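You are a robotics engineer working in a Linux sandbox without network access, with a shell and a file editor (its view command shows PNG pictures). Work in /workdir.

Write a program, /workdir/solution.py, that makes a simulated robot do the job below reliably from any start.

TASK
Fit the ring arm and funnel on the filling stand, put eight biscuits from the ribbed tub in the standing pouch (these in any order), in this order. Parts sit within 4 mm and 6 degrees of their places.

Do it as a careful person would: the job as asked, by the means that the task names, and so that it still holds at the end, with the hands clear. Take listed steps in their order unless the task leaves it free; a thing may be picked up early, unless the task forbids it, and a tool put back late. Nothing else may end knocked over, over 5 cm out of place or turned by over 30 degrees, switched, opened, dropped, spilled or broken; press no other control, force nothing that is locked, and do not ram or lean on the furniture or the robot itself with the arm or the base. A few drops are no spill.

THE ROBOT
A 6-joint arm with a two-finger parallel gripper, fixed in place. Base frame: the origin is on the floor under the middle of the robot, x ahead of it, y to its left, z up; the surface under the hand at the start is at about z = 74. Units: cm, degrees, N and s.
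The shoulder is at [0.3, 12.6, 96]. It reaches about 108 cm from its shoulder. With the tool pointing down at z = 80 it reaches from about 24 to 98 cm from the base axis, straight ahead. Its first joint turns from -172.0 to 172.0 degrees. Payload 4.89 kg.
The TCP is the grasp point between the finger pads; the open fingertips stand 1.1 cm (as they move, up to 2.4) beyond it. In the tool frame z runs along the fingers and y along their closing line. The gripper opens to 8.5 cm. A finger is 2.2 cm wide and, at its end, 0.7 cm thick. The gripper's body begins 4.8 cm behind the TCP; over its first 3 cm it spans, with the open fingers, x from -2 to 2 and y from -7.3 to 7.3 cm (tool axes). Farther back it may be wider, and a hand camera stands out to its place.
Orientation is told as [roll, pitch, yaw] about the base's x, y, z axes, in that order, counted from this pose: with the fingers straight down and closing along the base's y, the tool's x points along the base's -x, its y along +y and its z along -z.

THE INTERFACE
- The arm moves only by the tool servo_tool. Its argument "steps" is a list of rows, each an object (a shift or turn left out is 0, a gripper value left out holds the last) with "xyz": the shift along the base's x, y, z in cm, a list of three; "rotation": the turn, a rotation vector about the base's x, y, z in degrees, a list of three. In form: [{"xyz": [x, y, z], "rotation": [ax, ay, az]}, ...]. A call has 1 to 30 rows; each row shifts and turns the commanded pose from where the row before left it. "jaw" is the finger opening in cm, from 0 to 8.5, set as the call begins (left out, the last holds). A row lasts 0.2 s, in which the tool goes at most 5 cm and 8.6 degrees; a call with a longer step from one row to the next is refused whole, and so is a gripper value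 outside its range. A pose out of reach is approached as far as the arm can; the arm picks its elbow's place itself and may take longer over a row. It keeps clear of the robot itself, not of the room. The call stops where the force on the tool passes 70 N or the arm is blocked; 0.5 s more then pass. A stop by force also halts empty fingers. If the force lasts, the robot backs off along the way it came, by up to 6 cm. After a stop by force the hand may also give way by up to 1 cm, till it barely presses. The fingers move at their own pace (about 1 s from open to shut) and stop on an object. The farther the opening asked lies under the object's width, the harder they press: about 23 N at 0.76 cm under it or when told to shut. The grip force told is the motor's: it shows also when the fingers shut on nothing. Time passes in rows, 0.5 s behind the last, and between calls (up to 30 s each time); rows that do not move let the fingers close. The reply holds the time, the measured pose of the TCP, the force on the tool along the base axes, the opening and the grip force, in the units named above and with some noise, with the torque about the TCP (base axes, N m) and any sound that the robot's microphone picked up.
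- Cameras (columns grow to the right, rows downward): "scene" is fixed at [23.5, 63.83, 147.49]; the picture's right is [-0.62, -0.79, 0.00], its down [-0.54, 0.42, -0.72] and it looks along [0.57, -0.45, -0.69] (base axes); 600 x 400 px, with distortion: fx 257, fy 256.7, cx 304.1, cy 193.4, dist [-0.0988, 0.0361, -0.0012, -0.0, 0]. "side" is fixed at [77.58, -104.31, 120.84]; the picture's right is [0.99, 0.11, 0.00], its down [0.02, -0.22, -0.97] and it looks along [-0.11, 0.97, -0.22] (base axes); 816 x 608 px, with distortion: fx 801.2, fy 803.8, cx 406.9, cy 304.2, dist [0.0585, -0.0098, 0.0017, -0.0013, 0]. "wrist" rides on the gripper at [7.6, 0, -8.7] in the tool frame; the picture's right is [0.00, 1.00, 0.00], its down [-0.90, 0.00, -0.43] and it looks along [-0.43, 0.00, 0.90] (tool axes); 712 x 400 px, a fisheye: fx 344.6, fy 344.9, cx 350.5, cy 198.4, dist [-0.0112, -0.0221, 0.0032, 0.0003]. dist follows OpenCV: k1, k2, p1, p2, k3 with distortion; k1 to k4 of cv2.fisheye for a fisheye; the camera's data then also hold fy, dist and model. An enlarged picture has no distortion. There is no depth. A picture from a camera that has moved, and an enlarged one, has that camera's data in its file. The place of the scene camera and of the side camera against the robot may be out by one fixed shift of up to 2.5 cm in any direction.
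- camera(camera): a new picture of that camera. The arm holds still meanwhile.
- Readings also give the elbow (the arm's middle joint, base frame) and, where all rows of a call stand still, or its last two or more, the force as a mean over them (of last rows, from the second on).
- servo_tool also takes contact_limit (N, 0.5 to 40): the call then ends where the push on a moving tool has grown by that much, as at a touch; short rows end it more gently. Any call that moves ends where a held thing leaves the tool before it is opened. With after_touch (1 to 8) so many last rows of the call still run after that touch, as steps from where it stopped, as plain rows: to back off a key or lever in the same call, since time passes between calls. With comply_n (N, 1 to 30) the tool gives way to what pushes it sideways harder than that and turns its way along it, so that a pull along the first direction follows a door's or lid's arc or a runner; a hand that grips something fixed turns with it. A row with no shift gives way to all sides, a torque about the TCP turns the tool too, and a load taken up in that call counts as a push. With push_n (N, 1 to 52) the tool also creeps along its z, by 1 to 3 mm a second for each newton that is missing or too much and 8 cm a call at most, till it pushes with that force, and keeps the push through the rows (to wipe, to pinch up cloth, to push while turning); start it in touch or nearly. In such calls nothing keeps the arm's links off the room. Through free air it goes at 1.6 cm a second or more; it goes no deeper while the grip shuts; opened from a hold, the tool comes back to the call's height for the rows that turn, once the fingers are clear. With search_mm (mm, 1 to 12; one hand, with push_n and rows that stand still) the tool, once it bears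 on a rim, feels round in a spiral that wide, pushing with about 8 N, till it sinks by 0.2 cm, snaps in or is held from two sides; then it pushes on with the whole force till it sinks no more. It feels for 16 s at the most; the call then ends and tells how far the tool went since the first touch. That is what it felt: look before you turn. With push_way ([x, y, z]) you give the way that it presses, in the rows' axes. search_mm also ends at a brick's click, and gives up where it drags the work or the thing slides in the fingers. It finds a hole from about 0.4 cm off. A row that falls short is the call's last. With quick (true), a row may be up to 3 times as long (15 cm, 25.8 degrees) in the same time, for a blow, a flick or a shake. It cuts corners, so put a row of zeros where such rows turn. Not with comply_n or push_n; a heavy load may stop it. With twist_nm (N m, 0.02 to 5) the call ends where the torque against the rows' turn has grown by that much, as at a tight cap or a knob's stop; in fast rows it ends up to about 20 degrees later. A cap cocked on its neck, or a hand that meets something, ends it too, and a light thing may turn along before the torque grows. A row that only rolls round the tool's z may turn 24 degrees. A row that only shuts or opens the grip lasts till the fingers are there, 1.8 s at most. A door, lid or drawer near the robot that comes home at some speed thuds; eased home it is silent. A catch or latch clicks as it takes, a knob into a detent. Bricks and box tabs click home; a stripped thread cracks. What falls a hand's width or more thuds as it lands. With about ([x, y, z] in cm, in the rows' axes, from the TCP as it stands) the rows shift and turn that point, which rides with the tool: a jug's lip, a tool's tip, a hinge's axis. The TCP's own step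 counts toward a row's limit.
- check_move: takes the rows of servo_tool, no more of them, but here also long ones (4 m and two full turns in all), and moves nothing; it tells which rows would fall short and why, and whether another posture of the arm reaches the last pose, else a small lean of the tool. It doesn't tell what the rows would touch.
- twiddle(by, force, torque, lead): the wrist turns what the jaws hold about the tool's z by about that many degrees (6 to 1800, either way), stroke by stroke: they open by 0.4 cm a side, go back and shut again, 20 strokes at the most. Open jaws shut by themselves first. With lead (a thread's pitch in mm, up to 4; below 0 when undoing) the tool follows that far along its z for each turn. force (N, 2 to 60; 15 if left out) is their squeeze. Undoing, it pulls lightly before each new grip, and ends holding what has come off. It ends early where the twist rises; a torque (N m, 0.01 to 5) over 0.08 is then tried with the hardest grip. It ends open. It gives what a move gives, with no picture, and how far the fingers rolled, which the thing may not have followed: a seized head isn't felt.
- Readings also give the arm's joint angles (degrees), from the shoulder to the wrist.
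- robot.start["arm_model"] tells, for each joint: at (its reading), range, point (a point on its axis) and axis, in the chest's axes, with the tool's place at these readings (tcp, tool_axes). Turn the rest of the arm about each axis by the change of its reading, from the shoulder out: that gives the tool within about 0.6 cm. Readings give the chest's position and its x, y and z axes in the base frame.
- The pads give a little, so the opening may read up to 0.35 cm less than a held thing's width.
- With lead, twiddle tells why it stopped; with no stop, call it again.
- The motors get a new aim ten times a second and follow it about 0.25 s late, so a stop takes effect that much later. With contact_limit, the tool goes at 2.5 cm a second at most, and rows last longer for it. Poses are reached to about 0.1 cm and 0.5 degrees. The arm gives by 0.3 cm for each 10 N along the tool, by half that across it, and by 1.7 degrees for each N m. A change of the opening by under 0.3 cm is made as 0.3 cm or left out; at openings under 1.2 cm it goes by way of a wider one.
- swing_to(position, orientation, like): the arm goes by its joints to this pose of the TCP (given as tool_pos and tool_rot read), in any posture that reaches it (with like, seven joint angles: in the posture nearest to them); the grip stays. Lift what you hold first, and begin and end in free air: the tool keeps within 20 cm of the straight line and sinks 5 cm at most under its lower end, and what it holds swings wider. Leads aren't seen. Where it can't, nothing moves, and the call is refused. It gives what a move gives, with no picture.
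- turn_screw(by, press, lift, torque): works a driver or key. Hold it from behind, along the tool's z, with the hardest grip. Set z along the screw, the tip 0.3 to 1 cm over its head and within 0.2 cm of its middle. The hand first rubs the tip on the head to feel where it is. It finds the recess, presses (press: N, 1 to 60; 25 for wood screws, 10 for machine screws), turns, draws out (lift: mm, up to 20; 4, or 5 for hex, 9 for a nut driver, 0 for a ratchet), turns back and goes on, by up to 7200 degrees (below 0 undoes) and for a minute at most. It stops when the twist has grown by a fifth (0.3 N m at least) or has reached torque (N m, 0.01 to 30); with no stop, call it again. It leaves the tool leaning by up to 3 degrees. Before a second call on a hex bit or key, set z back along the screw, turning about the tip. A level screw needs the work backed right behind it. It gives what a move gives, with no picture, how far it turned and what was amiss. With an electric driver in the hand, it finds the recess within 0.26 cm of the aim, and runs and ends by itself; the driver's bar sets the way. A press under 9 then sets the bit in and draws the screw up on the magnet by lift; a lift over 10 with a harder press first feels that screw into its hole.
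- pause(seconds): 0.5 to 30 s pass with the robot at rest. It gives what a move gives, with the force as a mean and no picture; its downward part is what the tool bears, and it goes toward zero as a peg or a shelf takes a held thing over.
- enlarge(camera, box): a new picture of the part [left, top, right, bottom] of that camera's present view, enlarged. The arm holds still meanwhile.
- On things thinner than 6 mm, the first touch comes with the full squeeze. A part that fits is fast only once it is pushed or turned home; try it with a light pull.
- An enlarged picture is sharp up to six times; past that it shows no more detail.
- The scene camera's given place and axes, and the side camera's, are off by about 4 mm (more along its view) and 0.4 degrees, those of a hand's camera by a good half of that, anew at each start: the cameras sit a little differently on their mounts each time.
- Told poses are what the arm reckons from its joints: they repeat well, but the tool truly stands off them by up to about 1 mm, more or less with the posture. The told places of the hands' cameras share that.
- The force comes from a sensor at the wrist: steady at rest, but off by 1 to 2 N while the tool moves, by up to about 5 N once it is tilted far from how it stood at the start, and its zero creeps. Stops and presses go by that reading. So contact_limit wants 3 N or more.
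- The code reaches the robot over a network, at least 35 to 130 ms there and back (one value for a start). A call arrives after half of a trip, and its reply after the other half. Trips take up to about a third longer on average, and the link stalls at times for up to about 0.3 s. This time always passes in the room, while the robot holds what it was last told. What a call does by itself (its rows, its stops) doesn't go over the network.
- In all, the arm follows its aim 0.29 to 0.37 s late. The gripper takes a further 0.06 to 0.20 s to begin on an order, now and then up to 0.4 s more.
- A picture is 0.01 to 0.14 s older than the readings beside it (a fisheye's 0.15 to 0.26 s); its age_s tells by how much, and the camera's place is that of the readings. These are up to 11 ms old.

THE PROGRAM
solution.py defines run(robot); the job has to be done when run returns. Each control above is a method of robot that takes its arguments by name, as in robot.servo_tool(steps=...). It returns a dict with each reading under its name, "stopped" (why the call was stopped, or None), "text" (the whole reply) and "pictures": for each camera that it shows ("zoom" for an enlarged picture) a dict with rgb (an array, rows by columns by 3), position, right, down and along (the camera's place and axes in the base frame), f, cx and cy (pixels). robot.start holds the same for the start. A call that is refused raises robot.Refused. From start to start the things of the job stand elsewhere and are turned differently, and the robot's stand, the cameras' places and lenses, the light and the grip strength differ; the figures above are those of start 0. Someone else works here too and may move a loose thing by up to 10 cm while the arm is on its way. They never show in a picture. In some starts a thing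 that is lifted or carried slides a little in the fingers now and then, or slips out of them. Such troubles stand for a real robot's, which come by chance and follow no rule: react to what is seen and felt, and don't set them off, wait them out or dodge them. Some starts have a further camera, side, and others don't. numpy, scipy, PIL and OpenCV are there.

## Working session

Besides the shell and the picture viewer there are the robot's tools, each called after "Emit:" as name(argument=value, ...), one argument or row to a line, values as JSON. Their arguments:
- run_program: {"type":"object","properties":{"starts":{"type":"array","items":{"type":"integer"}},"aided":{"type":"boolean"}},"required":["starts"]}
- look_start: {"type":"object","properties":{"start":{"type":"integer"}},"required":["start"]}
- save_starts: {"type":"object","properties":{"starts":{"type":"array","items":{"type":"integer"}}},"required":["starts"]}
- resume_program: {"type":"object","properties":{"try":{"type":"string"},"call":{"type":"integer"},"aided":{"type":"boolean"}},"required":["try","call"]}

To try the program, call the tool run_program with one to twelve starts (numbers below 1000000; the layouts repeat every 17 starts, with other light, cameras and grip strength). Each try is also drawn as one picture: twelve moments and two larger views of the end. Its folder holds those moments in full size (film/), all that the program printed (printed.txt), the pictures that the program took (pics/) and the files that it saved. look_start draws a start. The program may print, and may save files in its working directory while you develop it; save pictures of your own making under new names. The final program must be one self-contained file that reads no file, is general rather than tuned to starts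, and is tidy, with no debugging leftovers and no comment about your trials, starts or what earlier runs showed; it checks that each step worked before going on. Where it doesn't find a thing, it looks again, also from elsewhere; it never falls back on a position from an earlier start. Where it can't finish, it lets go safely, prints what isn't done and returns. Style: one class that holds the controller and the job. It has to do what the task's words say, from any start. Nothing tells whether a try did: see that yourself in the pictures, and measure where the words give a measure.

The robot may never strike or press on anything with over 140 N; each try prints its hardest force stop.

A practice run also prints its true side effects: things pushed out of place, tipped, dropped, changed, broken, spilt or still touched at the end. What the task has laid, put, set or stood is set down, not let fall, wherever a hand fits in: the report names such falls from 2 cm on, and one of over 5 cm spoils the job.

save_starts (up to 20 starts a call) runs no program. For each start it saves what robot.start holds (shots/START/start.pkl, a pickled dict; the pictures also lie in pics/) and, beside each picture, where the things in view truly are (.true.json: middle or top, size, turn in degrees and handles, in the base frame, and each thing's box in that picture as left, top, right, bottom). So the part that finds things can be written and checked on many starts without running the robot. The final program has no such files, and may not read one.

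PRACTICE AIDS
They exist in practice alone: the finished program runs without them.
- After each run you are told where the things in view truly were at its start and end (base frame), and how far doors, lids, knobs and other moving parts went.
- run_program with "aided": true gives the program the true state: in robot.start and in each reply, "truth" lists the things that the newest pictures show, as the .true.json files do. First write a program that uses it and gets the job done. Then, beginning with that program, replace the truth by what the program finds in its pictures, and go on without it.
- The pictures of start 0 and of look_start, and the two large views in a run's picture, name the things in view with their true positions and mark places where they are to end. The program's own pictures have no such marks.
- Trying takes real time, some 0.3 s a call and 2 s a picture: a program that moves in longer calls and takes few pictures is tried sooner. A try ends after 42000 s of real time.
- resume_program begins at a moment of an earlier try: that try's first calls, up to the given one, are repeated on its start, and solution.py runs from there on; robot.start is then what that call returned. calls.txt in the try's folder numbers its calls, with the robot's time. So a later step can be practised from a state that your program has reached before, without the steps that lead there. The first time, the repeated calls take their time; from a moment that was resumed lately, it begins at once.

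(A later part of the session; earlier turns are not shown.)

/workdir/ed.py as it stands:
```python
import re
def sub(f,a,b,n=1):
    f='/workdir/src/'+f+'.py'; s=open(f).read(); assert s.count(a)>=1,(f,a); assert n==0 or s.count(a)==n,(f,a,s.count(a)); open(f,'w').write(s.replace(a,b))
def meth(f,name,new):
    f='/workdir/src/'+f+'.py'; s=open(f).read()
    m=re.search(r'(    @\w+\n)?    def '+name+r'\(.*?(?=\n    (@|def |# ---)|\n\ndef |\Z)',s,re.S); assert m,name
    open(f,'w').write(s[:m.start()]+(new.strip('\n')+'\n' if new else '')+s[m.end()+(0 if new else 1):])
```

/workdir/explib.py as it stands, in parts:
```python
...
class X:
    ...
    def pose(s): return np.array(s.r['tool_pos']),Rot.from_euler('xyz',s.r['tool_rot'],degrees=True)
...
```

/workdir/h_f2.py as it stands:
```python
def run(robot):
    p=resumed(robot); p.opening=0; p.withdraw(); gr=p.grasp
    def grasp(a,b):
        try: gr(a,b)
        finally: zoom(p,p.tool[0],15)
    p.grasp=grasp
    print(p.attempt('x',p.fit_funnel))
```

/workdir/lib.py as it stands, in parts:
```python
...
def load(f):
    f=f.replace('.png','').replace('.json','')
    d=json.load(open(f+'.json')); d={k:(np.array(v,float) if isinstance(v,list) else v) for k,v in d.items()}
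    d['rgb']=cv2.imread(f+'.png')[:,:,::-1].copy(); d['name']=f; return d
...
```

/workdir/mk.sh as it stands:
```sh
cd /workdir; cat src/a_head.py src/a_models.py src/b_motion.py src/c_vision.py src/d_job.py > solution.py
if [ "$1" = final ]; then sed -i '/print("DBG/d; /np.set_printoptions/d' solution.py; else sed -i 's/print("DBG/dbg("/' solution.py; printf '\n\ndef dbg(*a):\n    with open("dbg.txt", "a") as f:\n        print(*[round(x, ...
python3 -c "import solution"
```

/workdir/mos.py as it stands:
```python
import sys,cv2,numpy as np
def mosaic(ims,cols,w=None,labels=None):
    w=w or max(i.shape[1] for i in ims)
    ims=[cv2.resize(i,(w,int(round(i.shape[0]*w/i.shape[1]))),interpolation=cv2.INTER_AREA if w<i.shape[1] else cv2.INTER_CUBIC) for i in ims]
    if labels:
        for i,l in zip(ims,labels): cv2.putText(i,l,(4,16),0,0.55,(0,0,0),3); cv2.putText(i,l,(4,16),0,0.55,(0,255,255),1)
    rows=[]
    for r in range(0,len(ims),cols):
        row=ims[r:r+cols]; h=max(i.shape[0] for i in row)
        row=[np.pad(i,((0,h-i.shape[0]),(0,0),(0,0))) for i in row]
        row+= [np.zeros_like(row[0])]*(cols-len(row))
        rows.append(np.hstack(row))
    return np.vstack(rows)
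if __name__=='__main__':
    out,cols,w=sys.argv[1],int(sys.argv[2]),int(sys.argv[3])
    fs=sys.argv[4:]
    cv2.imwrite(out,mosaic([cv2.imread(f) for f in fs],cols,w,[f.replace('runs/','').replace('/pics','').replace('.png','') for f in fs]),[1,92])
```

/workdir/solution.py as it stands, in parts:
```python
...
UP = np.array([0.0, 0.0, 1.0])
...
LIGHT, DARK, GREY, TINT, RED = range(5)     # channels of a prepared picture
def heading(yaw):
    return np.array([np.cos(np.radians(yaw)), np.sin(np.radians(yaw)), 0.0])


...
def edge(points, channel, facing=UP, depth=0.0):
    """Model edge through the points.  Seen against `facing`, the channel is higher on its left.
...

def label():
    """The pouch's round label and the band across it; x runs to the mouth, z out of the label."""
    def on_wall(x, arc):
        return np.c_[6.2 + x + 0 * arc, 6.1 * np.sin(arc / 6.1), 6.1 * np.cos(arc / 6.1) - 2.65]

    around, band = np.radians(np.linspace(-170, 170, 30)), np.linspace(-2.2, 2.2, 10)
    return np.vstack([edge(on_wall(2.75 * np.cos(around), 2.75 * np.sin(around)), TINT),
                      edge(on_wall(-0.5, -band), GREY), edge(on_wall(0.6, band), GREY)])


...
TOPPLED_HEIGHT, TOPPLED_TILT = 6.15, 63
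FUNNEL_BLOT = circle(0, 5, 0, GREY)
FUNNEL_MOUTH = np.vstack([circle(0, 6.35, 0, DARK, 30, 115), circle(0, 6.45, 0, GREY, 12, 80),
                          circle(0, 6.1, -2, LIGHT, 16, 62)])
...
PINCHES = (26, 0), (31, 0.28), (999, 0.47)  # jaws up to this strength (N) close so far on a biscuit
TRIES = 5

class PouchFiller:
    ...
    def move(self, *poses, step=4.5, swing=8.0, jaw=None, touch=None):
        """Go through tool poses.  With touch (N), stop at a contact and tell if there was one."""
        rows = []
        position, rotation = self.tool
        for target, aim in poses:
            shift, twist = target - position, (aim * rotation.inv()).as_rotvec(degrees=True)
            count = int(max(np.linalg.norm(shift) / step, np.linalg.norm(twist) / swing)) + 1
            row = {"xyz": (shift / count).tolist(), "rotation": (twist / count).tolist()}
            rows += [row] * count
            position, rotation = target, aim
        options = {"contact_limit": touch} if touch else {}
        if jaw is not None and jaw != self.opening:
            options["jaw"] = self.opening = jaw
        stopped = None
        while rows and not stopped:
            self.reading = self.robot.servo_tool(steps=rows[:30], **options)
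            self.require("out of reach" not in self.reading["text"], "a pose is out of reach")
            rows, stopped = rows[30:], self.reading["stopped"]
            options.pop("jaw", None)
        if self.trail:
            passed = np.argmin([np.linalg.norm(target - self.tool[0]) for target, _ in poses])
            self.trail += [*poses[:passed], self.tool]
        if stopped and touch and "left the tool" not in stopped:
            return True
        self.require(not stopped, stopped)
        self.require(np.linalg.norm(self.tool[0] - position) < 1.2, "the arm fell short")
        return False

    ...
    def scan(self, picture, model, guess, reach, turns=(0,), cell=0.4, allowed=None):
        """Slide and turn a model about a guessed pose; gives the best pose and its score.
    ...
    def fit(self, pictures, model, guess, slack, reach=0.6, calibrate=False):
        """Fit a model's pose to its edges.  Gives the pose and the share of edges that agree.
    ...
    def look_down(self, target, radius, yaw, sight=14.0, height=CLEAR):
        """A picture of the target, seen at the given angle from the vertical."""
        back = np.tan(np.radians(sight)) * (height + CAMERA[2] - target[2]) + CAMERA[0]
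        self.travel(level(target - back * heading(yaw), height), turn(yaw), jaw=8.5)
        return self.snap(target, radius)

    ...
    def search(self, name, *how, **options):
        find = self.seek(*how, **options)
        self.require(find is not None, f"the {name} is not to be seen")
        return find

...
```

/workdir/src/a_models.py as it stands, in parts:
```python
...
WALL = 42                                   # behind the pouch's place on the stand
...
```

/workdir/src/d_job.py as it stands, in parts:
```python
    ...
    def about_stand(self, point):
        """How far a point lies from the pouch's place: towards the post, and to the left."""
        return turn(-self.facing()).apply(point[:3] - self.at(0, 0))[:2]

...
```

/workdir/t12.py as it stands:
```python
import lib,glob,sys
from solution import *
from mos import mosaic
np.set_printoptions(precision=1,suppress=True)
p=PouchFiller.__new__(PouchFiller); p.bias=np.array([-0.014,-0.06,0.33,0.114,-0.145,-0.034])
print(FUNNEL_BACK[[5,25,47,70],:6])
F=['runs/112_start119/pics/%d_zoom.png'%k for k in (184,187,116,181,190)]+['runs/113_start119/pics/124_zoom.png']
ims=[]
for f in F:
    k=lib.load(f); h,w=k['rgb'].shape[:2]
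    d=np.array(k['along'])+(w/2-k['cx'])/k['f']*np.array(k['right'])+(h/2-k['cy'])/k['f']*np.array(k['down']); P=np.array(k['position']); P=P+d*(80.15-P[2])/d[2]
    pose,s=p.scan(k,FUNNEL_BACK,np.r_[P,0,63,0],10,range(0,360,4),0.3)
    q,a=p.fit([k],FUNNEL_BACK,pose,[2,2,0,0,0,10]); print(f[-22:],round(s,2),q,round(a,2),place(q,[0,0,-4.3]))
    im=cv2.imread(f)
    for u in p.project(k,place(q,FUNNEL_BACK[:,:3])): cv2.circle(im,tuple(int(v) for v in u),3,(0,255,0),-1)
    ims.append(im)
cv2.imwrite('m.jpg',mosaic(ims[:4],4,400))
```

View /workdir/m.jpg

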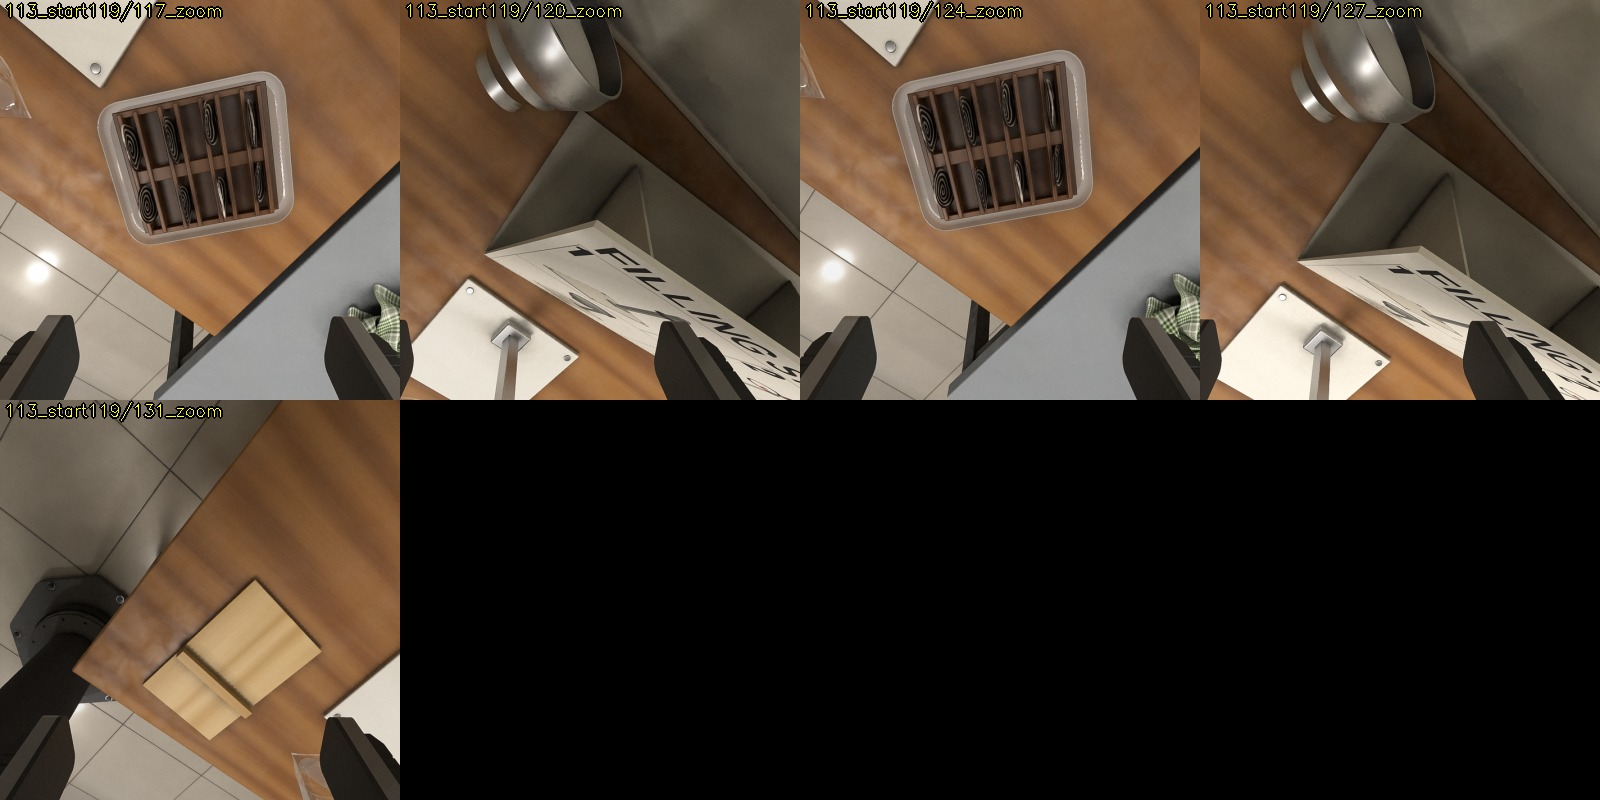

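```bash
cd /workdir; python3 - <<'EOF'
from ed import *
sub('a_models','''def label():''','''def funnel_back():
    """The outline of the toppled funnel from its spout's side; -x is its upper side."""
    def arc(radius, z, span):
        return [z * UP - radius * heading(angle) for angle in np.linspace(-span, span, 10)]

    z = np.r_[-8.2, -7.6, -7.0, np.linspace(-4, -0.4, 8)]
    flank = np.c_[0 * z, -np.interp(z, [-6.4, -4.3, -2, 0], [2.95, 5, 6.4, 6.6]), z]
    lines = arc(2.95, -8.6, 60), flank, arc(6.62, 0, -60), flank[::-1] * [1, -1, 1]
    return np.vstack([edge(line, channel, heading(180))
                      for line in lines for channel in (GREY, LIGHT)])


def label():''')
sub('a_models','''
TUB = ''','''FUNNEL_BACK = funnel_back()

TUB = ''')
EOF
sh mk.sh; python3 t12.py; cp final_112.py solution.py
```

```text
[[-2.9 -0.3 -8.6 -0.  -0.  -1. ]
 [-0.  -5.8 -3.  -0.  -0.9 -0.5]
 [-6.6  0.8  0.   0.  -0.   1. ]
 [-0.   3.  -7.   0.   0.8 -0.5]]
t119/pics/184_zoom.png 0.76 [83.9 52.8 80.2  0.  63.  27. ] 0.55 [80.5 51.  78.2]
t119/pics/187_zoom.png 0.74 [83.9 52.8 80.2  0.  63.  26.7] 0.56 [80.5 51.1 78.2]
t119/pics/116_zoom.png 0.74 [83.9 52.8 80.2  0.  63.  26.7] 0.55 [80.5 51.  78.2]
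t119/pics/181_zoom.png 0.49 [ 83.2  -4.8  80.2   0.   63.  329.3] 0.44 [79.9 -2.9 78.2]
t119/pics/190_zoom.png 0.27 [48.4 32.2 80.2  0.  63.  49.8] 0.15 [46.  29.2 78.2]
t119/pics/124_zoom.png 0.59 [ 77.3  -7.5  80.2   0.   63.  309.6] 0.49 [74.9 -4.5 78.2]
```

View /workdir/m.jpg

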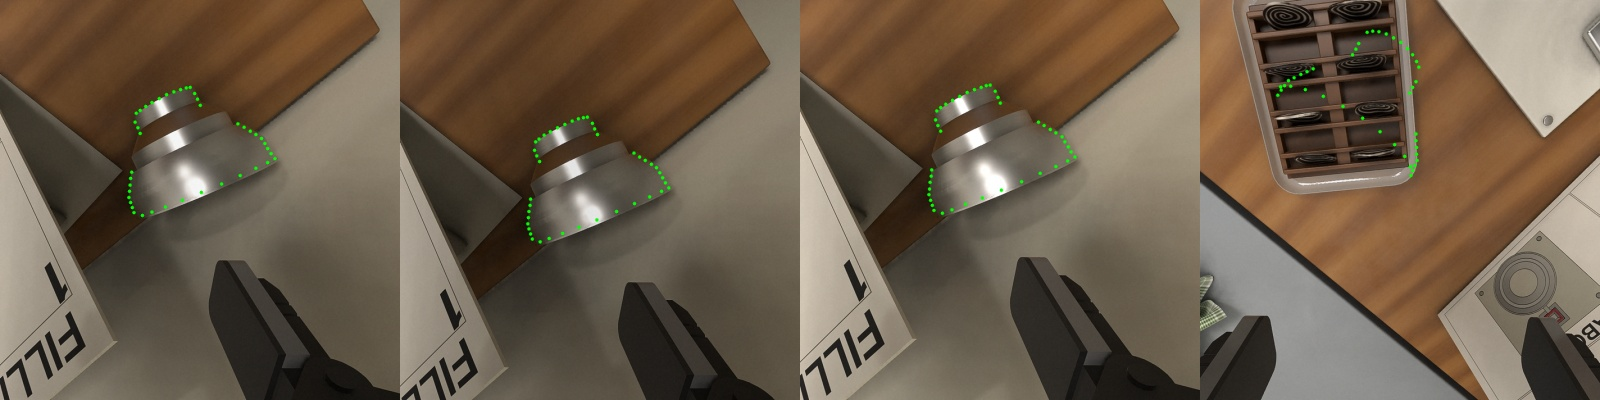

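```bash
cd /workdir; python3 - <<'EOF'
from ed import *
meth('d_job','toppled_funnel','''
    def toppled_funnel(self):
        """The pose of the funnel's rim as it lies on its side; by the wall it is seen aslant."""
        def confirm(pose, score):
            print("DBG blot", pose, score)
            if score < 0.7:
                return None
            sight = max(1, 2.2 * (self.about_stand(pose)[0] + 12 - WALL))
            picture = self.look_down(pose[:3], 16, 0, sight)
            pose[4] = TOPPLED_TILT
            for model, least, enough in ((FUNNEL_MOUTH, 0, 0.6), (FUNNEL_BACK, 0.62, 0.45)):
                found, score = self.scan(picture, model, pose, 10, range(0, 360, 4), 0.3)
                found, agree = self.fit([picture], model, found, [2, 2, 0.3, 0, 2, 10])
                print("DBG mouth", found, score, agree)
                if score > least and agree > enough:
                    return found
            return None

        return self.search("funnel", FUNNEL_BLOT, TOPPLED_HEIGHT, (0,), confirm, cell=2,
                           allowed=lambda points: np.hypot(*(points[:, :2] - self.tub[:2]).T) > 12)
''')
EOF
sh mk.sh; python3 st.py 112_start119 67.9 12.7; sed -i 's/p.opening=0; p.withdraw()/p.tub=np.array([79.1,-6.2,74,0,0,-85.]); p.opening=0; p.withdraw()/' h_f2.py; cat h_f2.py >> solution.py; sed -i 's/^TRIES = 5/TRIES = 1/' solution.py
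```

```text
[74.414 19.175 74.     0.     0.    44.863 -0.014 -0.06   0.33   0.114 -0.145 -0.034] 1.0
```

Emit:
resume_program(
  try="112_start119",
  call=74,
)

```text
start 119: the program ran to its end; ended at 210 s after 55 calls; force stops 0; side effects: fill pouch was pushed out of place; picture: runs/114_start119/film.png
truly, at the start (base frame, cm): ring arm middle [45.0, 25.7, 75.9], turned 36.0 degrees; wide funnel middle [66.8, 44.3, 78.3], turned -45.0 degrees; biscuit middle [84.8, -2.7, 76.4], turned -83.0 degrees; standing pouch middle [67.9, 12.7, 82.0]; biscuit middle [81.5, -9.6, 76.3], turned -83.0 degrees; biscuit middle [76.8, -3.5, 76.4], turned -83.0 degrees; biscuit middle [85.3, -8.5, 76.3], turned -94.0 degrees; biscuit middle [77.5, -10.0, 76.3], turned -83.0 degrees; biscuit middle [73.4, -9.7, 76.3], turned -94.0 degrees; biscuit middle [80.7, -2.2, 76.3], turned -93.0 degrees; biscuit middle [72.8, -3.7, 76.3], turned -83.0 degrees
truly, at the end (base frame, cm): ring arm middle [69.7, 14.5, 95.2], turned -45.0 degrees; wide funnel middle [67.9, 12.6, 95.2], turned -31.0 degrees; biscuit middle [84.8, -2.7, 76.4], turned -83.0 degrees; standing pouch middle [57.9, 4.4, 81.2]; biscuit middle [81.5, -9.6, 76.3], turned -83.0 degrees; biscuit middle [76.8, -3.5, 76.4], turned -83.0 degrees; biscuit middle [85.3, -8.5, 76.3], turned -94.0 degrees; biscuit middle [77.5, -10.0, 76.3], turned -83.0 degrees; biscuit middle [73.4, -9.7, 76.3], turned -94.0 degrees; biscuit middle [80.7, -2.2, 76.3], turned -93.0 degrees; biscuit middle [72.8, -3.7, 76.3], turned -83.0 degrees; leaflet middle [94.8, 25.7, 87.3], turned -39.0 degrees; ribbed tub middle [79.4, -6.3, 75.1], turned -84.0 degrees; ring rest middle [45.1, 23.2, 75.0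], turned -50.0 degrees
truly, parts that move: light switch rocker turns from -7 (shut) to 7 (open) degrees: 7 at the start, 7 to 7 on the way, 7 at the end
True
```

```bash
cd /workdir; R=$(ls -d runs/* | tail -1); grep -v state $R/dbg.txt | cut -c1-120; python3 mos.py m.jpg 4 400 $(ls $R/pics/*zoom.png | head -8)
```

```text
 step x 119.9
 blot [52.   50.   80.15  0.    0.    0.  ] 0.71
 mouth [52.78 59.89 80.09  0.   61.87 47.97] 0.29 0.33
 mouth [ 46.87  57.23  81.31   0.    62.6  166.19] 0.24 0.25
 blot [85.   50.   80.15  0.    0.    0.  ] 0.81
 mouth [ 80.75  51.54  80.38   0.    61.23 201.72] 0.46 0.29
 mouth [83.78 52.63 80.54  0.   65.03 26.71] 0.75 0.77
 room -7.4 -6.93
 grasp 6.08 42.4
 blot [62.   44.   80.15  0.    0.    0.  ] 1.0
 mouth [63.96 43.41 80.18  0.   63.47 30.44] 0.81 0.84
 grasp 0.47 40.9
 down [-0.   -0.1   0.64]
 funnel [-0.   -0.16 -0.17  0.31 -1.05  0.  ] 0.77
```

View /workdir/m.jpg

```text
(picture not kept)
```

```bash
cd /workdir; cp -r src src_v114; cp final_112.py solution.py; sed -n 345,394p runs/112_start116/calls.txt | sed 's/ s / /; s/servo_tool/S/' | tr '\n' ';'; echo; python3 - <<'EOF'
import glob,json,numpy as np
for f in sorted(glob.glob('/workdir/runs/112_start116/pics/*.json'))[-13:]:
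    j=json.load(open(f)); print(f[-14:],np.round(j['position'],1),np.round(j['along'],2))
EOF
```

```text
345 685.9 S;346 687.0 pause;347 687.1 camera;348 690.1 S;349 691.2 pause;350 691.3 enlarge;351 694.3 S;352 695.5 pause;353 695.5 camera;354 698.4 S;355 699.5 pause;356 699.5 camera;357 703.4 S;358 704.5 pause;359 704.6 enlarge;360 706.5 S;361 707.5 S;362 708.7 S;363 713.0 S;364 714.1 pause;365 714.2 enlarge;366 715.6 S;367 716.7 pause;368 716.8 enlarge;369 719.3 S;370 720.5 pause;371 720.6 enlarge;372 723.2 S;373 724.3 pause;374 724.4 enlarge;375 730.1 S;376 731.9 S;377 734.5 S;378 741.3 S;379 746.9 S;380 748.9 S;381 751.1 S;382 756.1 S;383 757.2 pause;384 757.3 enlarge;385 760.4 S;386 761.5 pause;387 761.6 enlarge;388 765.1 S;389 766.1 pause;390 766.2 enlarge;391 769.6 S;392 770.8 pause;393 771.1 enlarge;394 773.3 S;
394_wrist.json [ 47.5 -12.1 127.7] [ 0.43  0.01 -0.9 ]
/397_zoom.json [ 81.4  12.7 112.7] [ 0.43 -0.   -0.9 ]
400_wrist.json [ 50.4  35.9 127.8] [ 0.43  0.   -0.9 ]
403_wrist.json [ 30.4   4.  127.6] [ 0.43 -0.   -0.9 ]
/407_zoom.json [ 65.7  49.4 112.7] [ 0.43 -0.   -0.9 ]
/413_zoom.json [ 53.7  58.1 101.6] [ 0.16 -0.23 -0.96]
/416_zoom.json [ 53.8  58.1 109.5] [ 0.15 -0.23 -0.96]
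/419_zoom.json [ 55.6  58.  105.6] [ 0.2  -0.37 -0.91]
/422_zoom.json [ 49.2  52.4 105.5] [ 0.32 -0.26 -0.91]
/433_zoom.json [ 61.6  -5.2 100. ] [ 0.13  0.76 -0.63]
/436_zoom.json [ 48.    3.8 100. ] [ 0.6   0.48 -0.64]
/439_zoom.json [ 63.8  23.9 115.6] [ 0.31 -0.31 -0.9 ]
/442_zoom.json [ 63.7  15.6 115.7] [ 0.31  0.3  -0.9 ]
```

```bash
cd /workdir && ls && wc -l src/*.py solution.py && diff <(cat solution.py) final_112.py | head -5; cat mk.sh
```

```text
base114.py
c.sh
cal.pkl
cal3.npy
e1.py
e2.py
e3.py
e4.py
e5.py
e6.py
e7.py
e8.py
ed.py
explib.py
f.sh
final_072.py
final_090.py
final_112.py
g.sh
h_deep.py
h_end.py
h_f2.py
h_float.py
h_front.py
h_funnel.py
h_lean.py
h_open.py
h_ret.py
h_ret2.py
h_roll.py
h_side.py
ik.py
j.sh
k.sh
lib.py
m.jpg
m1.py
m2.py
m3.py
m4.py
mk.sh
mos.py
pics
r.sh
rect.py
res.py
runs
s.sh
shots
solution.py
src
src_lip
src_v114
src_v33
src_v61
src_v71
src_v72
src_v94
st.py
st28.py
st30.py
st32.py
st33.py
st35.py
st42.py
start0
state.py
t1.py
t10.py
t11.py
t12.py
t2.py
t3.py
t4.py
t5.py
t6.py
t7.py
t8.py
t9.py
v
vt.py
    75 src/a_head.py
    86 src/a_models.py
   142 src/b_motion.py
   127 src/c_vision.py
   718 src/d_job.py
  1075 solution.py
  2223 total
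cd /workdir; cat src/a_head.py src/a_models.py src/b_motion.py src/c_vision.py src/d_job.py > solution.py
if [ "$1" = final ]; then sed -i '/print("DBG/d; /np.set_printoptions/d' solution.py; else sed -i 's/print("DBG/dbg("/' solution.py; printf '\n\ndef dbg(*a):\n    with open("dbg.txt", "a") as f:\n        print(*[round(x, 2) if isinstance(x, float) else x for x in a], file=f)\n' >> solution.py; fi
python3 -c "import solution"
```

```bash
cd /workdir && sh mk.sh final && wc -l solution.py && sed -n 1,430p solution.py
```

```text
1122 solution.py
"""Assemble the filling stand and put eight biscuits into its pouch.

A biscuit let go over the funnel would fall the whole length of the pouch.  So the pouch is
laid down beside the stand, the biscuits are set into it, and it is stood back under the funnel.

Lengths are in cm and angles in degrees, in the robot's base frame.  A pose of a thing is
[x, y, z, roll, pitch, yaw]; a pose of the tool is a pair (position, rotation).
"""
import cv2
import numpy as np
from scipy.optimize import least_squares
from scipy.spatial.transform import Rotation

UP = np.array([0.0, 0.0, 1.0])
TABLE = 74.0
CAMERA = np.array([-7.6, 0.0, 8.7])         # from the TCP, with the tool down at yaw 0
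LIGHT, DARK, GREY, TINT, RED = range(5)     # channels of a prepared picture


def heading(yaw):
    return np.array([np.cos(np.radians(yaw)), np.sin(np.radians(yaw)), 0.0])


def bearing(vector):
    return np.degrees(np.arctan2(vector[1], vector[0]))


def turn(yaw, pitch=0.0, roll=0.0):
    return Rotation.from_euler("xyz", [roll, pitch, yaw], degrees=True)


def nearest(angle, target, period=360.0):
    """The angle equal to the given one, modulo the period, that lies nearest to the target."""
    return target + (angle - target + period / 2) % period - period / 2


def level(point, z):
    return np.array([point[0], point[1], z], float)


def gap(p, q):
    return float(np.hypot(p[0] - q[0], p[1] - q[1]))


def attitude(pose):
    return turn(pose[5], pose[4], pose[3])


def place(pose, points):
    return attitude(pose).apply(points) + pose[:3]


def edge(points, channel, facing=UP, depth=0.0):
    """Model edge through the points.  Seen against `facing`, the channel is higher on its left.

    Each row holds a point, the direction to its right, the direction along the edge, the
    channel, and the depth of the wall under the edge, whose foot is the outline when it shows.
    """
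    points = np.asarray(points, float)
    along = np.gradient(points, axis=0)
    along /= np.linalg.norm(along, axis=1, keepdims=True)
    across = np.cross(along, facing)
    across /= np.linalg.norm(across, axis=1, keepdims=True)
    return np.c_[points, across, along, np.tile([channel, depth], (len(points), 1))]


def box(x0, x1, half, z, channel, depth=0.0, count=10, margin=0.12):
    corners = np.array([[x0, -half, z], [x1, -half, z], [x1, half, z], [x0, half, z]], float)
    share = np.linspace(margin, 1 - margin, count)[:, None]
    return np.vstack([edge(a + (b - a) * share, channel, depth=depth)
                      for a, b in zip(corners, np.roll(corners, -1, axis=0))])


def circle(x, radius, z, channel, count=40, span=172):
    return edge([[x, 0, z] + radius * heading(a) for a in np.linspace(-span, span, count)], channel)


def funnel_back():
    """The outline of the toppled funnel from its spout's side; -x is its upper side."""
    def arc(radius, z, span):
        return [z * UP - radius * heading(angle) for angle in np.linspace(-span, span, 10)]

    z = np.r_[-8.2, -7.6, -7.0, np.linspace(-4, -0.4, 8)]
    flank = np.c_[0 * z, -np.interp(z, [-6.4, -4.3, -2, 0], [2.95, 5, 6.4, 6.6]), z]
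    lines = arc(2.95, -8.6, 60), flank, arc(6.62, 0, -60), flank[::-1] * [1, -1, 1]
    return np.vstack([edge(line, channel, heading(180))
                      for line in lines for channel in (GREY, LIGHT)])


def label():
    """The pouch's round label and the band across it; x runs to the mouth, z out of the label."""
    def on_wall(x, arc):
        return np.c_[6.2 + x + 0 * arc, 6.1 * np.sin(arc / 6.1), 6.1 * np.cos(arc / 6.1) - 2.65]

    around, band = np.radians(np.linspace(-170, 170, 30)), np.linspace(-2.2, 2.2, 10)
    return np.vstack([edge(on_wall(2.75 * np.cos(around), 2.75 * np.sin(around)), TINT),
                      edge(on_wall(-0.5, -band), GREY), edge(on_wall(0.6, band), GREY)])


def film():
    """The seams and the lower lip of the lying pouch."""
    x, y = np.linspace(1, 15, 14), np.linspace(-5.8, 5.8, 14)
    seam = np.c_[x, -np.interp(x, [1, 8], [6.4, 6.6]), np.interp(x, [1, 15], [0.7, 0.05])]
    return np.vstack([edge(seam, GREY), edge(seam[::-1] * [1, -1, 1], GREY),
                      edge(np.c_[15.7 + 0 * y, y, 2.4 * ((y / 6.5) ** 2 - 1)], GREY)])


def outline():
    """The seams and the bottom edge of the standing pouch, from the side that has no label."""
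    z, y = np.linspace(2, 11, 12), np.linspace(-5.8, 5.8, 20)
    seam = np.c_[0 * z, 6.1 + 0 * z, z]
    return np.vstack([edge(seam, GREY, heading(0)), edge(seam[::-1] * [1, -1, 1], GREY, heading(0)),
                      edge(np.c_[3.35 * np.cos(y / 4.1), y, 0 * y], GREY)])


def stood_up(model):
    return np.c_[turn(0, -90).apply(model[:, :9].reshape(-1, 3)).reshape(-1, 9), model[:, 9:]]


# The stand's origin is under its post; x runs from the pouch's place to the post.
PLATE_TOP, COLLAR_TOP, POST_TOP, ARM_LENGTH = 0.8, 19.6, 24.9, 9.18
PLATE = box(-15.1, 3.3, 9.46, PLATE_TOP, GREY, depth=0.4, count=14, margin=0.08)
COLLAR = box(-1.38, 1.38, 1.38, COLLAR_TOP, DARK, count=8)
STAND = np.vstack([PLATE, COLLAR])

# The ring arm's origin is the top of its red socket; x runs from the ring to the socket.
SOCKET_HEIGHT, RING_ARM_MIDDLE = 3.2, [-6.6, 0, -1.6]
RING_ARM = np.vstack([box(-1.23, 1.23, 1.23, 0, RED, depth=SOCKET_HEIGHT, count=6),
                      box(-0.83, 0.83, 0.83, 0, DARK, count=6),
                      circle(-ARM_LENGTH, 5.22, -1.57, GREY, 30),
                      circle(-ARM_LENGTH, 4.73, -1.57, TINT, 30)])

FUNNEL_HEIGHT, FUNNEL_SEAT = 8.6, 25.5      # of its rim: on the table, and in the ring
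FUNNEL = circle(0, 6.62, 0, GREY, 60)

# Toppled, the funnel is a grey blot from afar, and its mouth a dark crescent from above.
TOPPLED_HEIGHT, TOPPLED_TILT = 6.15, 63
FUNNEL_BLOT = circle(0, 5, 0, GREY)
FUNNEL_MOUTH = np.vstack([circle(0, 6.35, 0, DARK, 30, 115), circle(0, 6.45, 0, GREY, 12, 80),
                          circle(0, 6.1, -2, LIGHT, 16, 62)])
FUNNEL_BACK = funnel_back()

TUB = np.vstack([box(-7.6, 7.6, 9.3, 1.9, GREY, count=12, margin=0.2),
                 box(-6.0, 6.0, 7.45, 1.2, DARK, count=6)])
SLOTS = [(x, y) for x in (-3.2, 3.2) for y in (6.1, 2.03, -2.03, -6.1)]

BISCUIT = np.vstack([circle(0, 2.2, 0, GREY, 24), circle(0, 2.2, 0, DARK, 12)])

POUCH_LENGTH, LYING_AXIS = 15.5, 2.4
POUCH_FRONT = stood_up(label())
POUCH_BACK = outline()
LYING_POUCH = np.vstack([label(), film()])

CLEAR = TABLE + 30                          # the hand passes over everything at this height
WALL = 42                                   # behind the pouch's place on the stand
LOOKOUTS = [(53, 10, 119), (42, 28, 119), (55, -12, 119), (58, 36, 119), (38, 4, 119)]
BISCUITS = 8
PINCHES = (26, 0), (31, 0.28), (999, 0.47)  # jaws up to this strength (N) close so far on a biscuit
TRIES = 5


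class PouchFiller:
    """Controller and job.  A step that goes wrong raises RuntimeError and is tried again."""

    def __init__(self, robot):
        self.robot = robot
        self.reading = robot.start
        self.opening = 8.5
        self.strength = 0.0             # the hardest squeeze that the jaws have shown
        self.bias = np.zeros(6)         # error of the hand camera's mount: shift and turn
        self.trail = []                 # tool poses since the thing in the hand was taken
        self.surveys = {}               # pictures from the lookouts
        self.stand = self.tub = self.pouch = None
        self.slots = list(SLOTS)        # of the tub, in the order in which they are tried
        self.fitted = set()             # parts that have been let go on the stand
        self.unseen = False             # a biscuit was let go in the pouch but has not shown there
        self.failures = 0               # of the step in hand
        arm = robot.start["arm_model"]
        self.hub = np.add(arm["point"][0], robot.start["chest position"])
        self.offset = np.dot(np.subtract(arm["tcp"], arm["point"][0]), arm["axis"][1])

    # ------------------------------------------------------------------ motion

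    @property
    def tool(self):
        roll, pitch, yaw = self.reading["tool_rot"]
        return np.array(self.reading["tool_pos"], float), turn(yaw, pitch, roll)

    def move(self, *poses, step=4.5, swing=8.0, jaw=None, touch=None):
        """Go through tool poses.  With touch (N), stop at a contact and tell if there was one."""
        rows = []
        position, rotation = self.tool
        for target, aim in poses:
            shift, twist = target - position, (aim * rotation.inv()).as_rotvec(degrees=True)
            count = int(max(np.linalg.norm(shift) / step, np.linalg.norm(twist) / swing)) + 1
            row = {"xyz": (shift / count).tolist(), "rotation": (twist / count).tolist()}
            rows += [row] * count
            position, rotation = target, aim
        options = {"contact_limit": touch} if touch else {}
        if jaw is not None and jaw != self.opening:
            options["jaw"] = self.opening = jaw
        stopped = None
        while rows and not stopped:
            self.reading = self.robot.servo_tool(steps=rows[:30], **options)
            self.require("out of reach" not in self.reading["text"], "a pose is out of reach")
            rows, stopped = rows[30:], self.reading["stopped"]
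            options.pop("jaw", None)
        if self.trail:
            passed = np.argmin([np.linalg.norm(target - self.tool[0]) for target, _ in poses])
            self.trail += [*poses[:passed], self.tool]
        if stopped and touch and "left the tool" not in stopped:
            return True
        self.require(not stopped, stopped)
        self.require(np.linalg.norm(self.tool[0] - position) < 1.2, "the arm fell short")
        return False

    def shift(self, by, **options):
        position, rotation = self.tool
        return self.move((position + by, rotation), **options)

    def untwisted(self, position, rotation):
        """The yaw at which the wrist is in the middle of its range at this tool pose."""
        out = position + rotation.apply(24.2 * UP) - self.hub
        return bearing(out) - np.degrees(np.arcsin(min(1, self.offset / np.hypot(*out[:2]))))

    def wound_yaw(self, position, rotation):
        """The yaw of a tool pose, counted the way round that the wrist can turn."""
        return nearest(bearing(rotation.apply([0, 1, 0])) - 90, self.untwisted(position, rotation))

    def within_twist(self, position, rotation):
        """The tool pose, as far as the wrist turns."""
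        twist = self.wound_yaw(position, rotation) - self.untwisted(position, rotation)
        return position, rotation * turn(np.clip(twist, -172, 172) - twist)

    def spare_reach(self, position, rotation):
        """How far the arm is from its full stretch at this tool pose."""
        up, side = rotation.apply(UP), heading(self.untwisted(position, rotation) + 90)
        link = np.cross(side, up)
        wrist = position + 24.2 * up - self.offset * side - 10 * link / np.linalg.norm(link)
        return 81.7 - np.linalg.norm(wrist - self.hub)

    def travel(self, position, rotation, clear=CLEAR, **options):
        """Go to a tool pose over the top of everything, turning the way the wrist allows."""
        tops, yaws = [], []
        for point, aim in (self.tool, (position, rotation)):
            top = level(point, max(point[2], clear))
            excess = max(0, 2 - self.spare_reach(top, aim))
            tops.append(top - 1.2 * excess * heading(bearing(top - self.hub)))
            yaws.append(self.wound_yaw(point, aim))
        halfway = [(np.mean(tops, axis=0), turn(np.mean(yaws)))] * bool(np.ptp(yaws) > 120)
        self.move((tops[0], self.tool[1]), *halfway, (tops[1], rotation),
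                  *[(position, rotation)] * bool(position[2] < clear), **options)

    def aloft(self):
        return self.tool[0][2] > CLEAR - 1

    def follow(self, *poses, **options):
        """Follow a low route; from up high, come down on its end instead."""
        if self.aloft():
            self.travel(*poses[-1], **options)
        else:
            self.move(*poses, **options)

    def set_jaw(self, opening):
        self.opening = opening
        self.reading = self.robot.servo_tool(steps=[{"xyz": [0, 0, 0]}], jaw=opening)
        self.strength = max(self.strength, self.reading["finger_force"])

    def holding(self):
        return self.reading["finger_force"] > 2 and self.reading["grip_width"] > 0.07

    def grasp(self, least, most):
        self.set_jaw(0)
        width = self.reading["grip_width"]
        self.require(least < width < most, f"the fingers closed to {width:.2f} cm")
        self.trail = [self.tool]

    def release(self, opening):
        self.require(self.holding(), "the hand is empty")
        self.trail = []
        self.set_jaw(opening)

    def withdraw(self):
        """Put a held thing back the way it came, open the hand and take it clear."""
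        trail, self.trail, self.surveys = self.trail, [], {}
        if trail and self.holding():
            self.move(*trail[::-1], step=2, touch=10)
        if self.reading["finger_force"] > 2:
            self.opening = min(8.5, self.reading["grip_width"] + 2.3)
        self.set_jaw(self.opening)
        position, rotation = self.tool
        back = rotation.apply(UP)
        if back[2] < 0.85 and position[2] < TABLE + 14:
            room = np.clip(self.spare_reach(position, rotation) - 2, 0, 9)
            self.shift(room * heading(bearing(back)) + UP, step=2, touch=10)
        self.travel(level(self.tool[0], CLEAR), rotation)

    @staticmethod
    def require(condition, trouble):
        if not condition:
            raise RuntimeError(trouble)

    # ------------------------------------------------------------------ vision

    @staticmethod
    def channels(picture):
        if "channels" not in picture:
            rgb = cv2.GaussianBlur(np.asarray(picture["rgb"], np.float32), (0, 0), 0.8)
            r, g, b = np.moveaxis(np.log(rgb + 8), 2, 0)
            light = (r + g + b) / 3
            picture["channels"] = [light, -light, b - r, r - b, r - 1.5 * g + 0.5 * b]
        return picture["channels"]

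    def project(self, picture, points, bias=None):
        bias = self.bias if bias is None else bias
        axes = np.array([picture["right"], picture["down"], picture["along"]])
        seen = (np.asarray(points) - picture["position"]) @ axes.T - bias[:3]
        seen = seen @ Rotation.from_rotvec(bias[3:], degrees=True).as_matrix()
        if picture.get("model") == "fisheye":
            off = np.hypot(seen[..., 0], seen[..., 1]) + 1e-9
            angle = np.minimum(np.arctan2(off, seen[..., 2]), 1.5)
            scale = angle * np.polyval([*picture["dist"][::-1], 1], angle ** 2) / off
        else:
            scale = 1 / np.maximum(seen[..., 2], 1e-3)
        focal = [picture["f"], picture.get("fy", picture["f"])]
        return seen[..., :2] * scale[..., None] * focal + [picture["cx"], picture["cy"]]

    def sample(self, picture, channel, pixels):
        """A channel at a grid of pixels; not a number outside the picture."""
        pixels = np.clip(pixels, -9, 9999).astype(np.float32)
        return cv2.remap(self.channels(picture)[int(channel)], pixels[..., 0], pixels[..., 1],
                         cv2.INTER_LINEAR, borderValue=np.nan)

    def patch(self, picture, channel, pose, xs, ys, z=0.0):
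        """A channel on a level grid that is given in a thing's own frame."""
        points = [place(pose, [[x, y, z] for x in xs]) for y in ys]
        return self.sample(picture, channel, self.project(picture, points))

    def scan(self, picture, model, guess, reach, turns=(0,), cell=0.4, allowed=None):
        """Slide and turn a model about a guessed pose; gives the best pose and its score.

        allowed, if given, tells which of a list of places count.
        """
        side = int(reach / cell)
        pad = int(np.linalg.norm(model[:, :3], axis=1).max() / cell) + 3
        steps = np.arange(-side - pad, side + pad + 1) * cell
        grid = np.stack(np.meshgrid(guess[0] + steps, guess[1] + steps, [0.0], indexing="ij"),
                        axis=-1)[:, :, 0]
        places = grid[pad:-pad, pad:-pad]
        counts = allowed(places.reshape(-1, 3)).reshape(places.shape[:2]) if allowed else 1
        layers = {}

        def window(point, channel):
            i, j, k = np.round((point - guess[:3]) / [cell, cell, cell / 2]).astype(int)
            if (k, channel) not in layers:
                pixels = self.project(picture, grid + UP * (guess[2] + k * cell / 2))
                layers[k, channel] = self.sample(picture, channel, pixels)
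            return layers[k, channel][pad + i:pad + i + 2 * side + 1,
                                      pad + j:pad + j + 2 * side + 1]

        best, top = None, -np.inf
        for angle in turns:
            pose = np.add(guess, [0, 0, 0, 0, 0, angle], dtype=float)
            inner = place(pose, model[:, :3] - cell * model[:, 3:6])
            outer = place(pose, model[:, :3] + cell * model[:, 3:6])
            total = sum(np.fmin(np.fmax(window(p, c) - window(q, c), -0.08), 0.16)
                        for p, q, c in zip(inner, outer, model[:, 9]))
            total = total * counts / (0.16 * len(model))
            i, j = np.unravel_index(total.argmax(), total.shape)
            if total[i, j] > top:
                pose[:2] += (np.array([i, j]) - side) * cell
                best, top = pose, float(total[i, j])
        return best, top

    def edges(self, picture, model, pose, reach, bias=None):
        """The steepest fall of each edge point's channel within reach of where it should be."""
        rotation = attitude(pose)
        eye = rotation.inv().apply(picture["position"] - pose[:3])
        shows = np.sum((eye - model[:, :3]) * model[:, 3:6], axis=1) > 0
        local = model[:, :3] - np.outer(shows * model[:, 10], UP)
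        pixels, right, ahead = (self.project(picture, place(pose, local + shift), bias)
                                for shift in (0, reach * model[:, 3:6], 0.01 * model[:, 6:9]))
        normal = (ahead - pixels)[:, ::-1] * [1, -1]
        normal /= np.linalg.norm(normal, axis=1, keepdims=True) + 1e-12
        width = np.sum((right - pixels) * normal, axis=1)
        normal *= np.sign(width)[:, None]
        offsets = np.outer(np.maximum(np.abs(width), 2.5), np.linspace(-1, 1, 41))
        line = pixels[:, None] + offsets[..., None] * normal[:, None]
        fall = np.zeros(offsets.shape)
        for channel in np.unique(model[:, 9]):
            rows = model[:, 9] == channel
            step = 1.5 * normal[rows, None]
            fall[rows] = (self.sample(picture, channel, line[rows] - step)
                          - self.sample(picture, channel, line[rows] + step))
        inside = np.isfinite(fall).all(axis=1)
        peak = np.nan_to_num(fall).argmax(axis=1)
        rows = np.arange(len(model))
        found = inside & (peak > 0) & (peak < 40) & (fall[rows, peak] > 0.06)
        return local[found], line[rows, peak][found], normal[found], int(inside.sum())

    def fit(self, pictures, model, guess, slack, reach=0.6, calibrate=False):
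        """Fit a model's pose to its edges.  Gives the pose and the share of edges that agree.

        slack tells how far each figure may differ from the guess.  With calibrate, the error
        of the hand camera's mount is fitted too.
        """
        guess = np.r_[guess, np.zeros(6)] if calibrate else np.array(guess, float)
        slack = np.r_[slack, [0.3] * 6] if calibrate else np.array(slack, float)
        free = slack > 0
        state = guess.copy()

        def misfit(values, matches):
            state[free] = values
            bias = state[6:] if calibrate else None
            errors = [np.sum((self.project(picture, place(state, local), bias) - pixels) * normal,
                             axis=1)
                      for picture, (local, pixels, normal, _) in zip(pictures, matches)
                      if len(local)]
            return np.concatenate([(values - guess[free]) / slack[free], *errors])

        for share, spread in ((1, 3), (1, 2), (0.6, 1.5), (0.4, 1), (0.3, 1)):
            bias = state[6:] if calibrate else None
            matches = [self.edges(p, model, state, reach * share, bias) for p in pictures]
            result = least_squares(misfit, state[free], args=(matches,), loss="soft_l1",
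                                   f_scale=spread, x_scale=slack[free], max_nfev=12)
            state[free] = result.x
        agree = np.sum(np.abs(result.fun[free.sum():]) < 2.5)
        expected = max(sum(match[3] for match in matches), 0.4 * len(model))
        return state, float(agree / expected)
```

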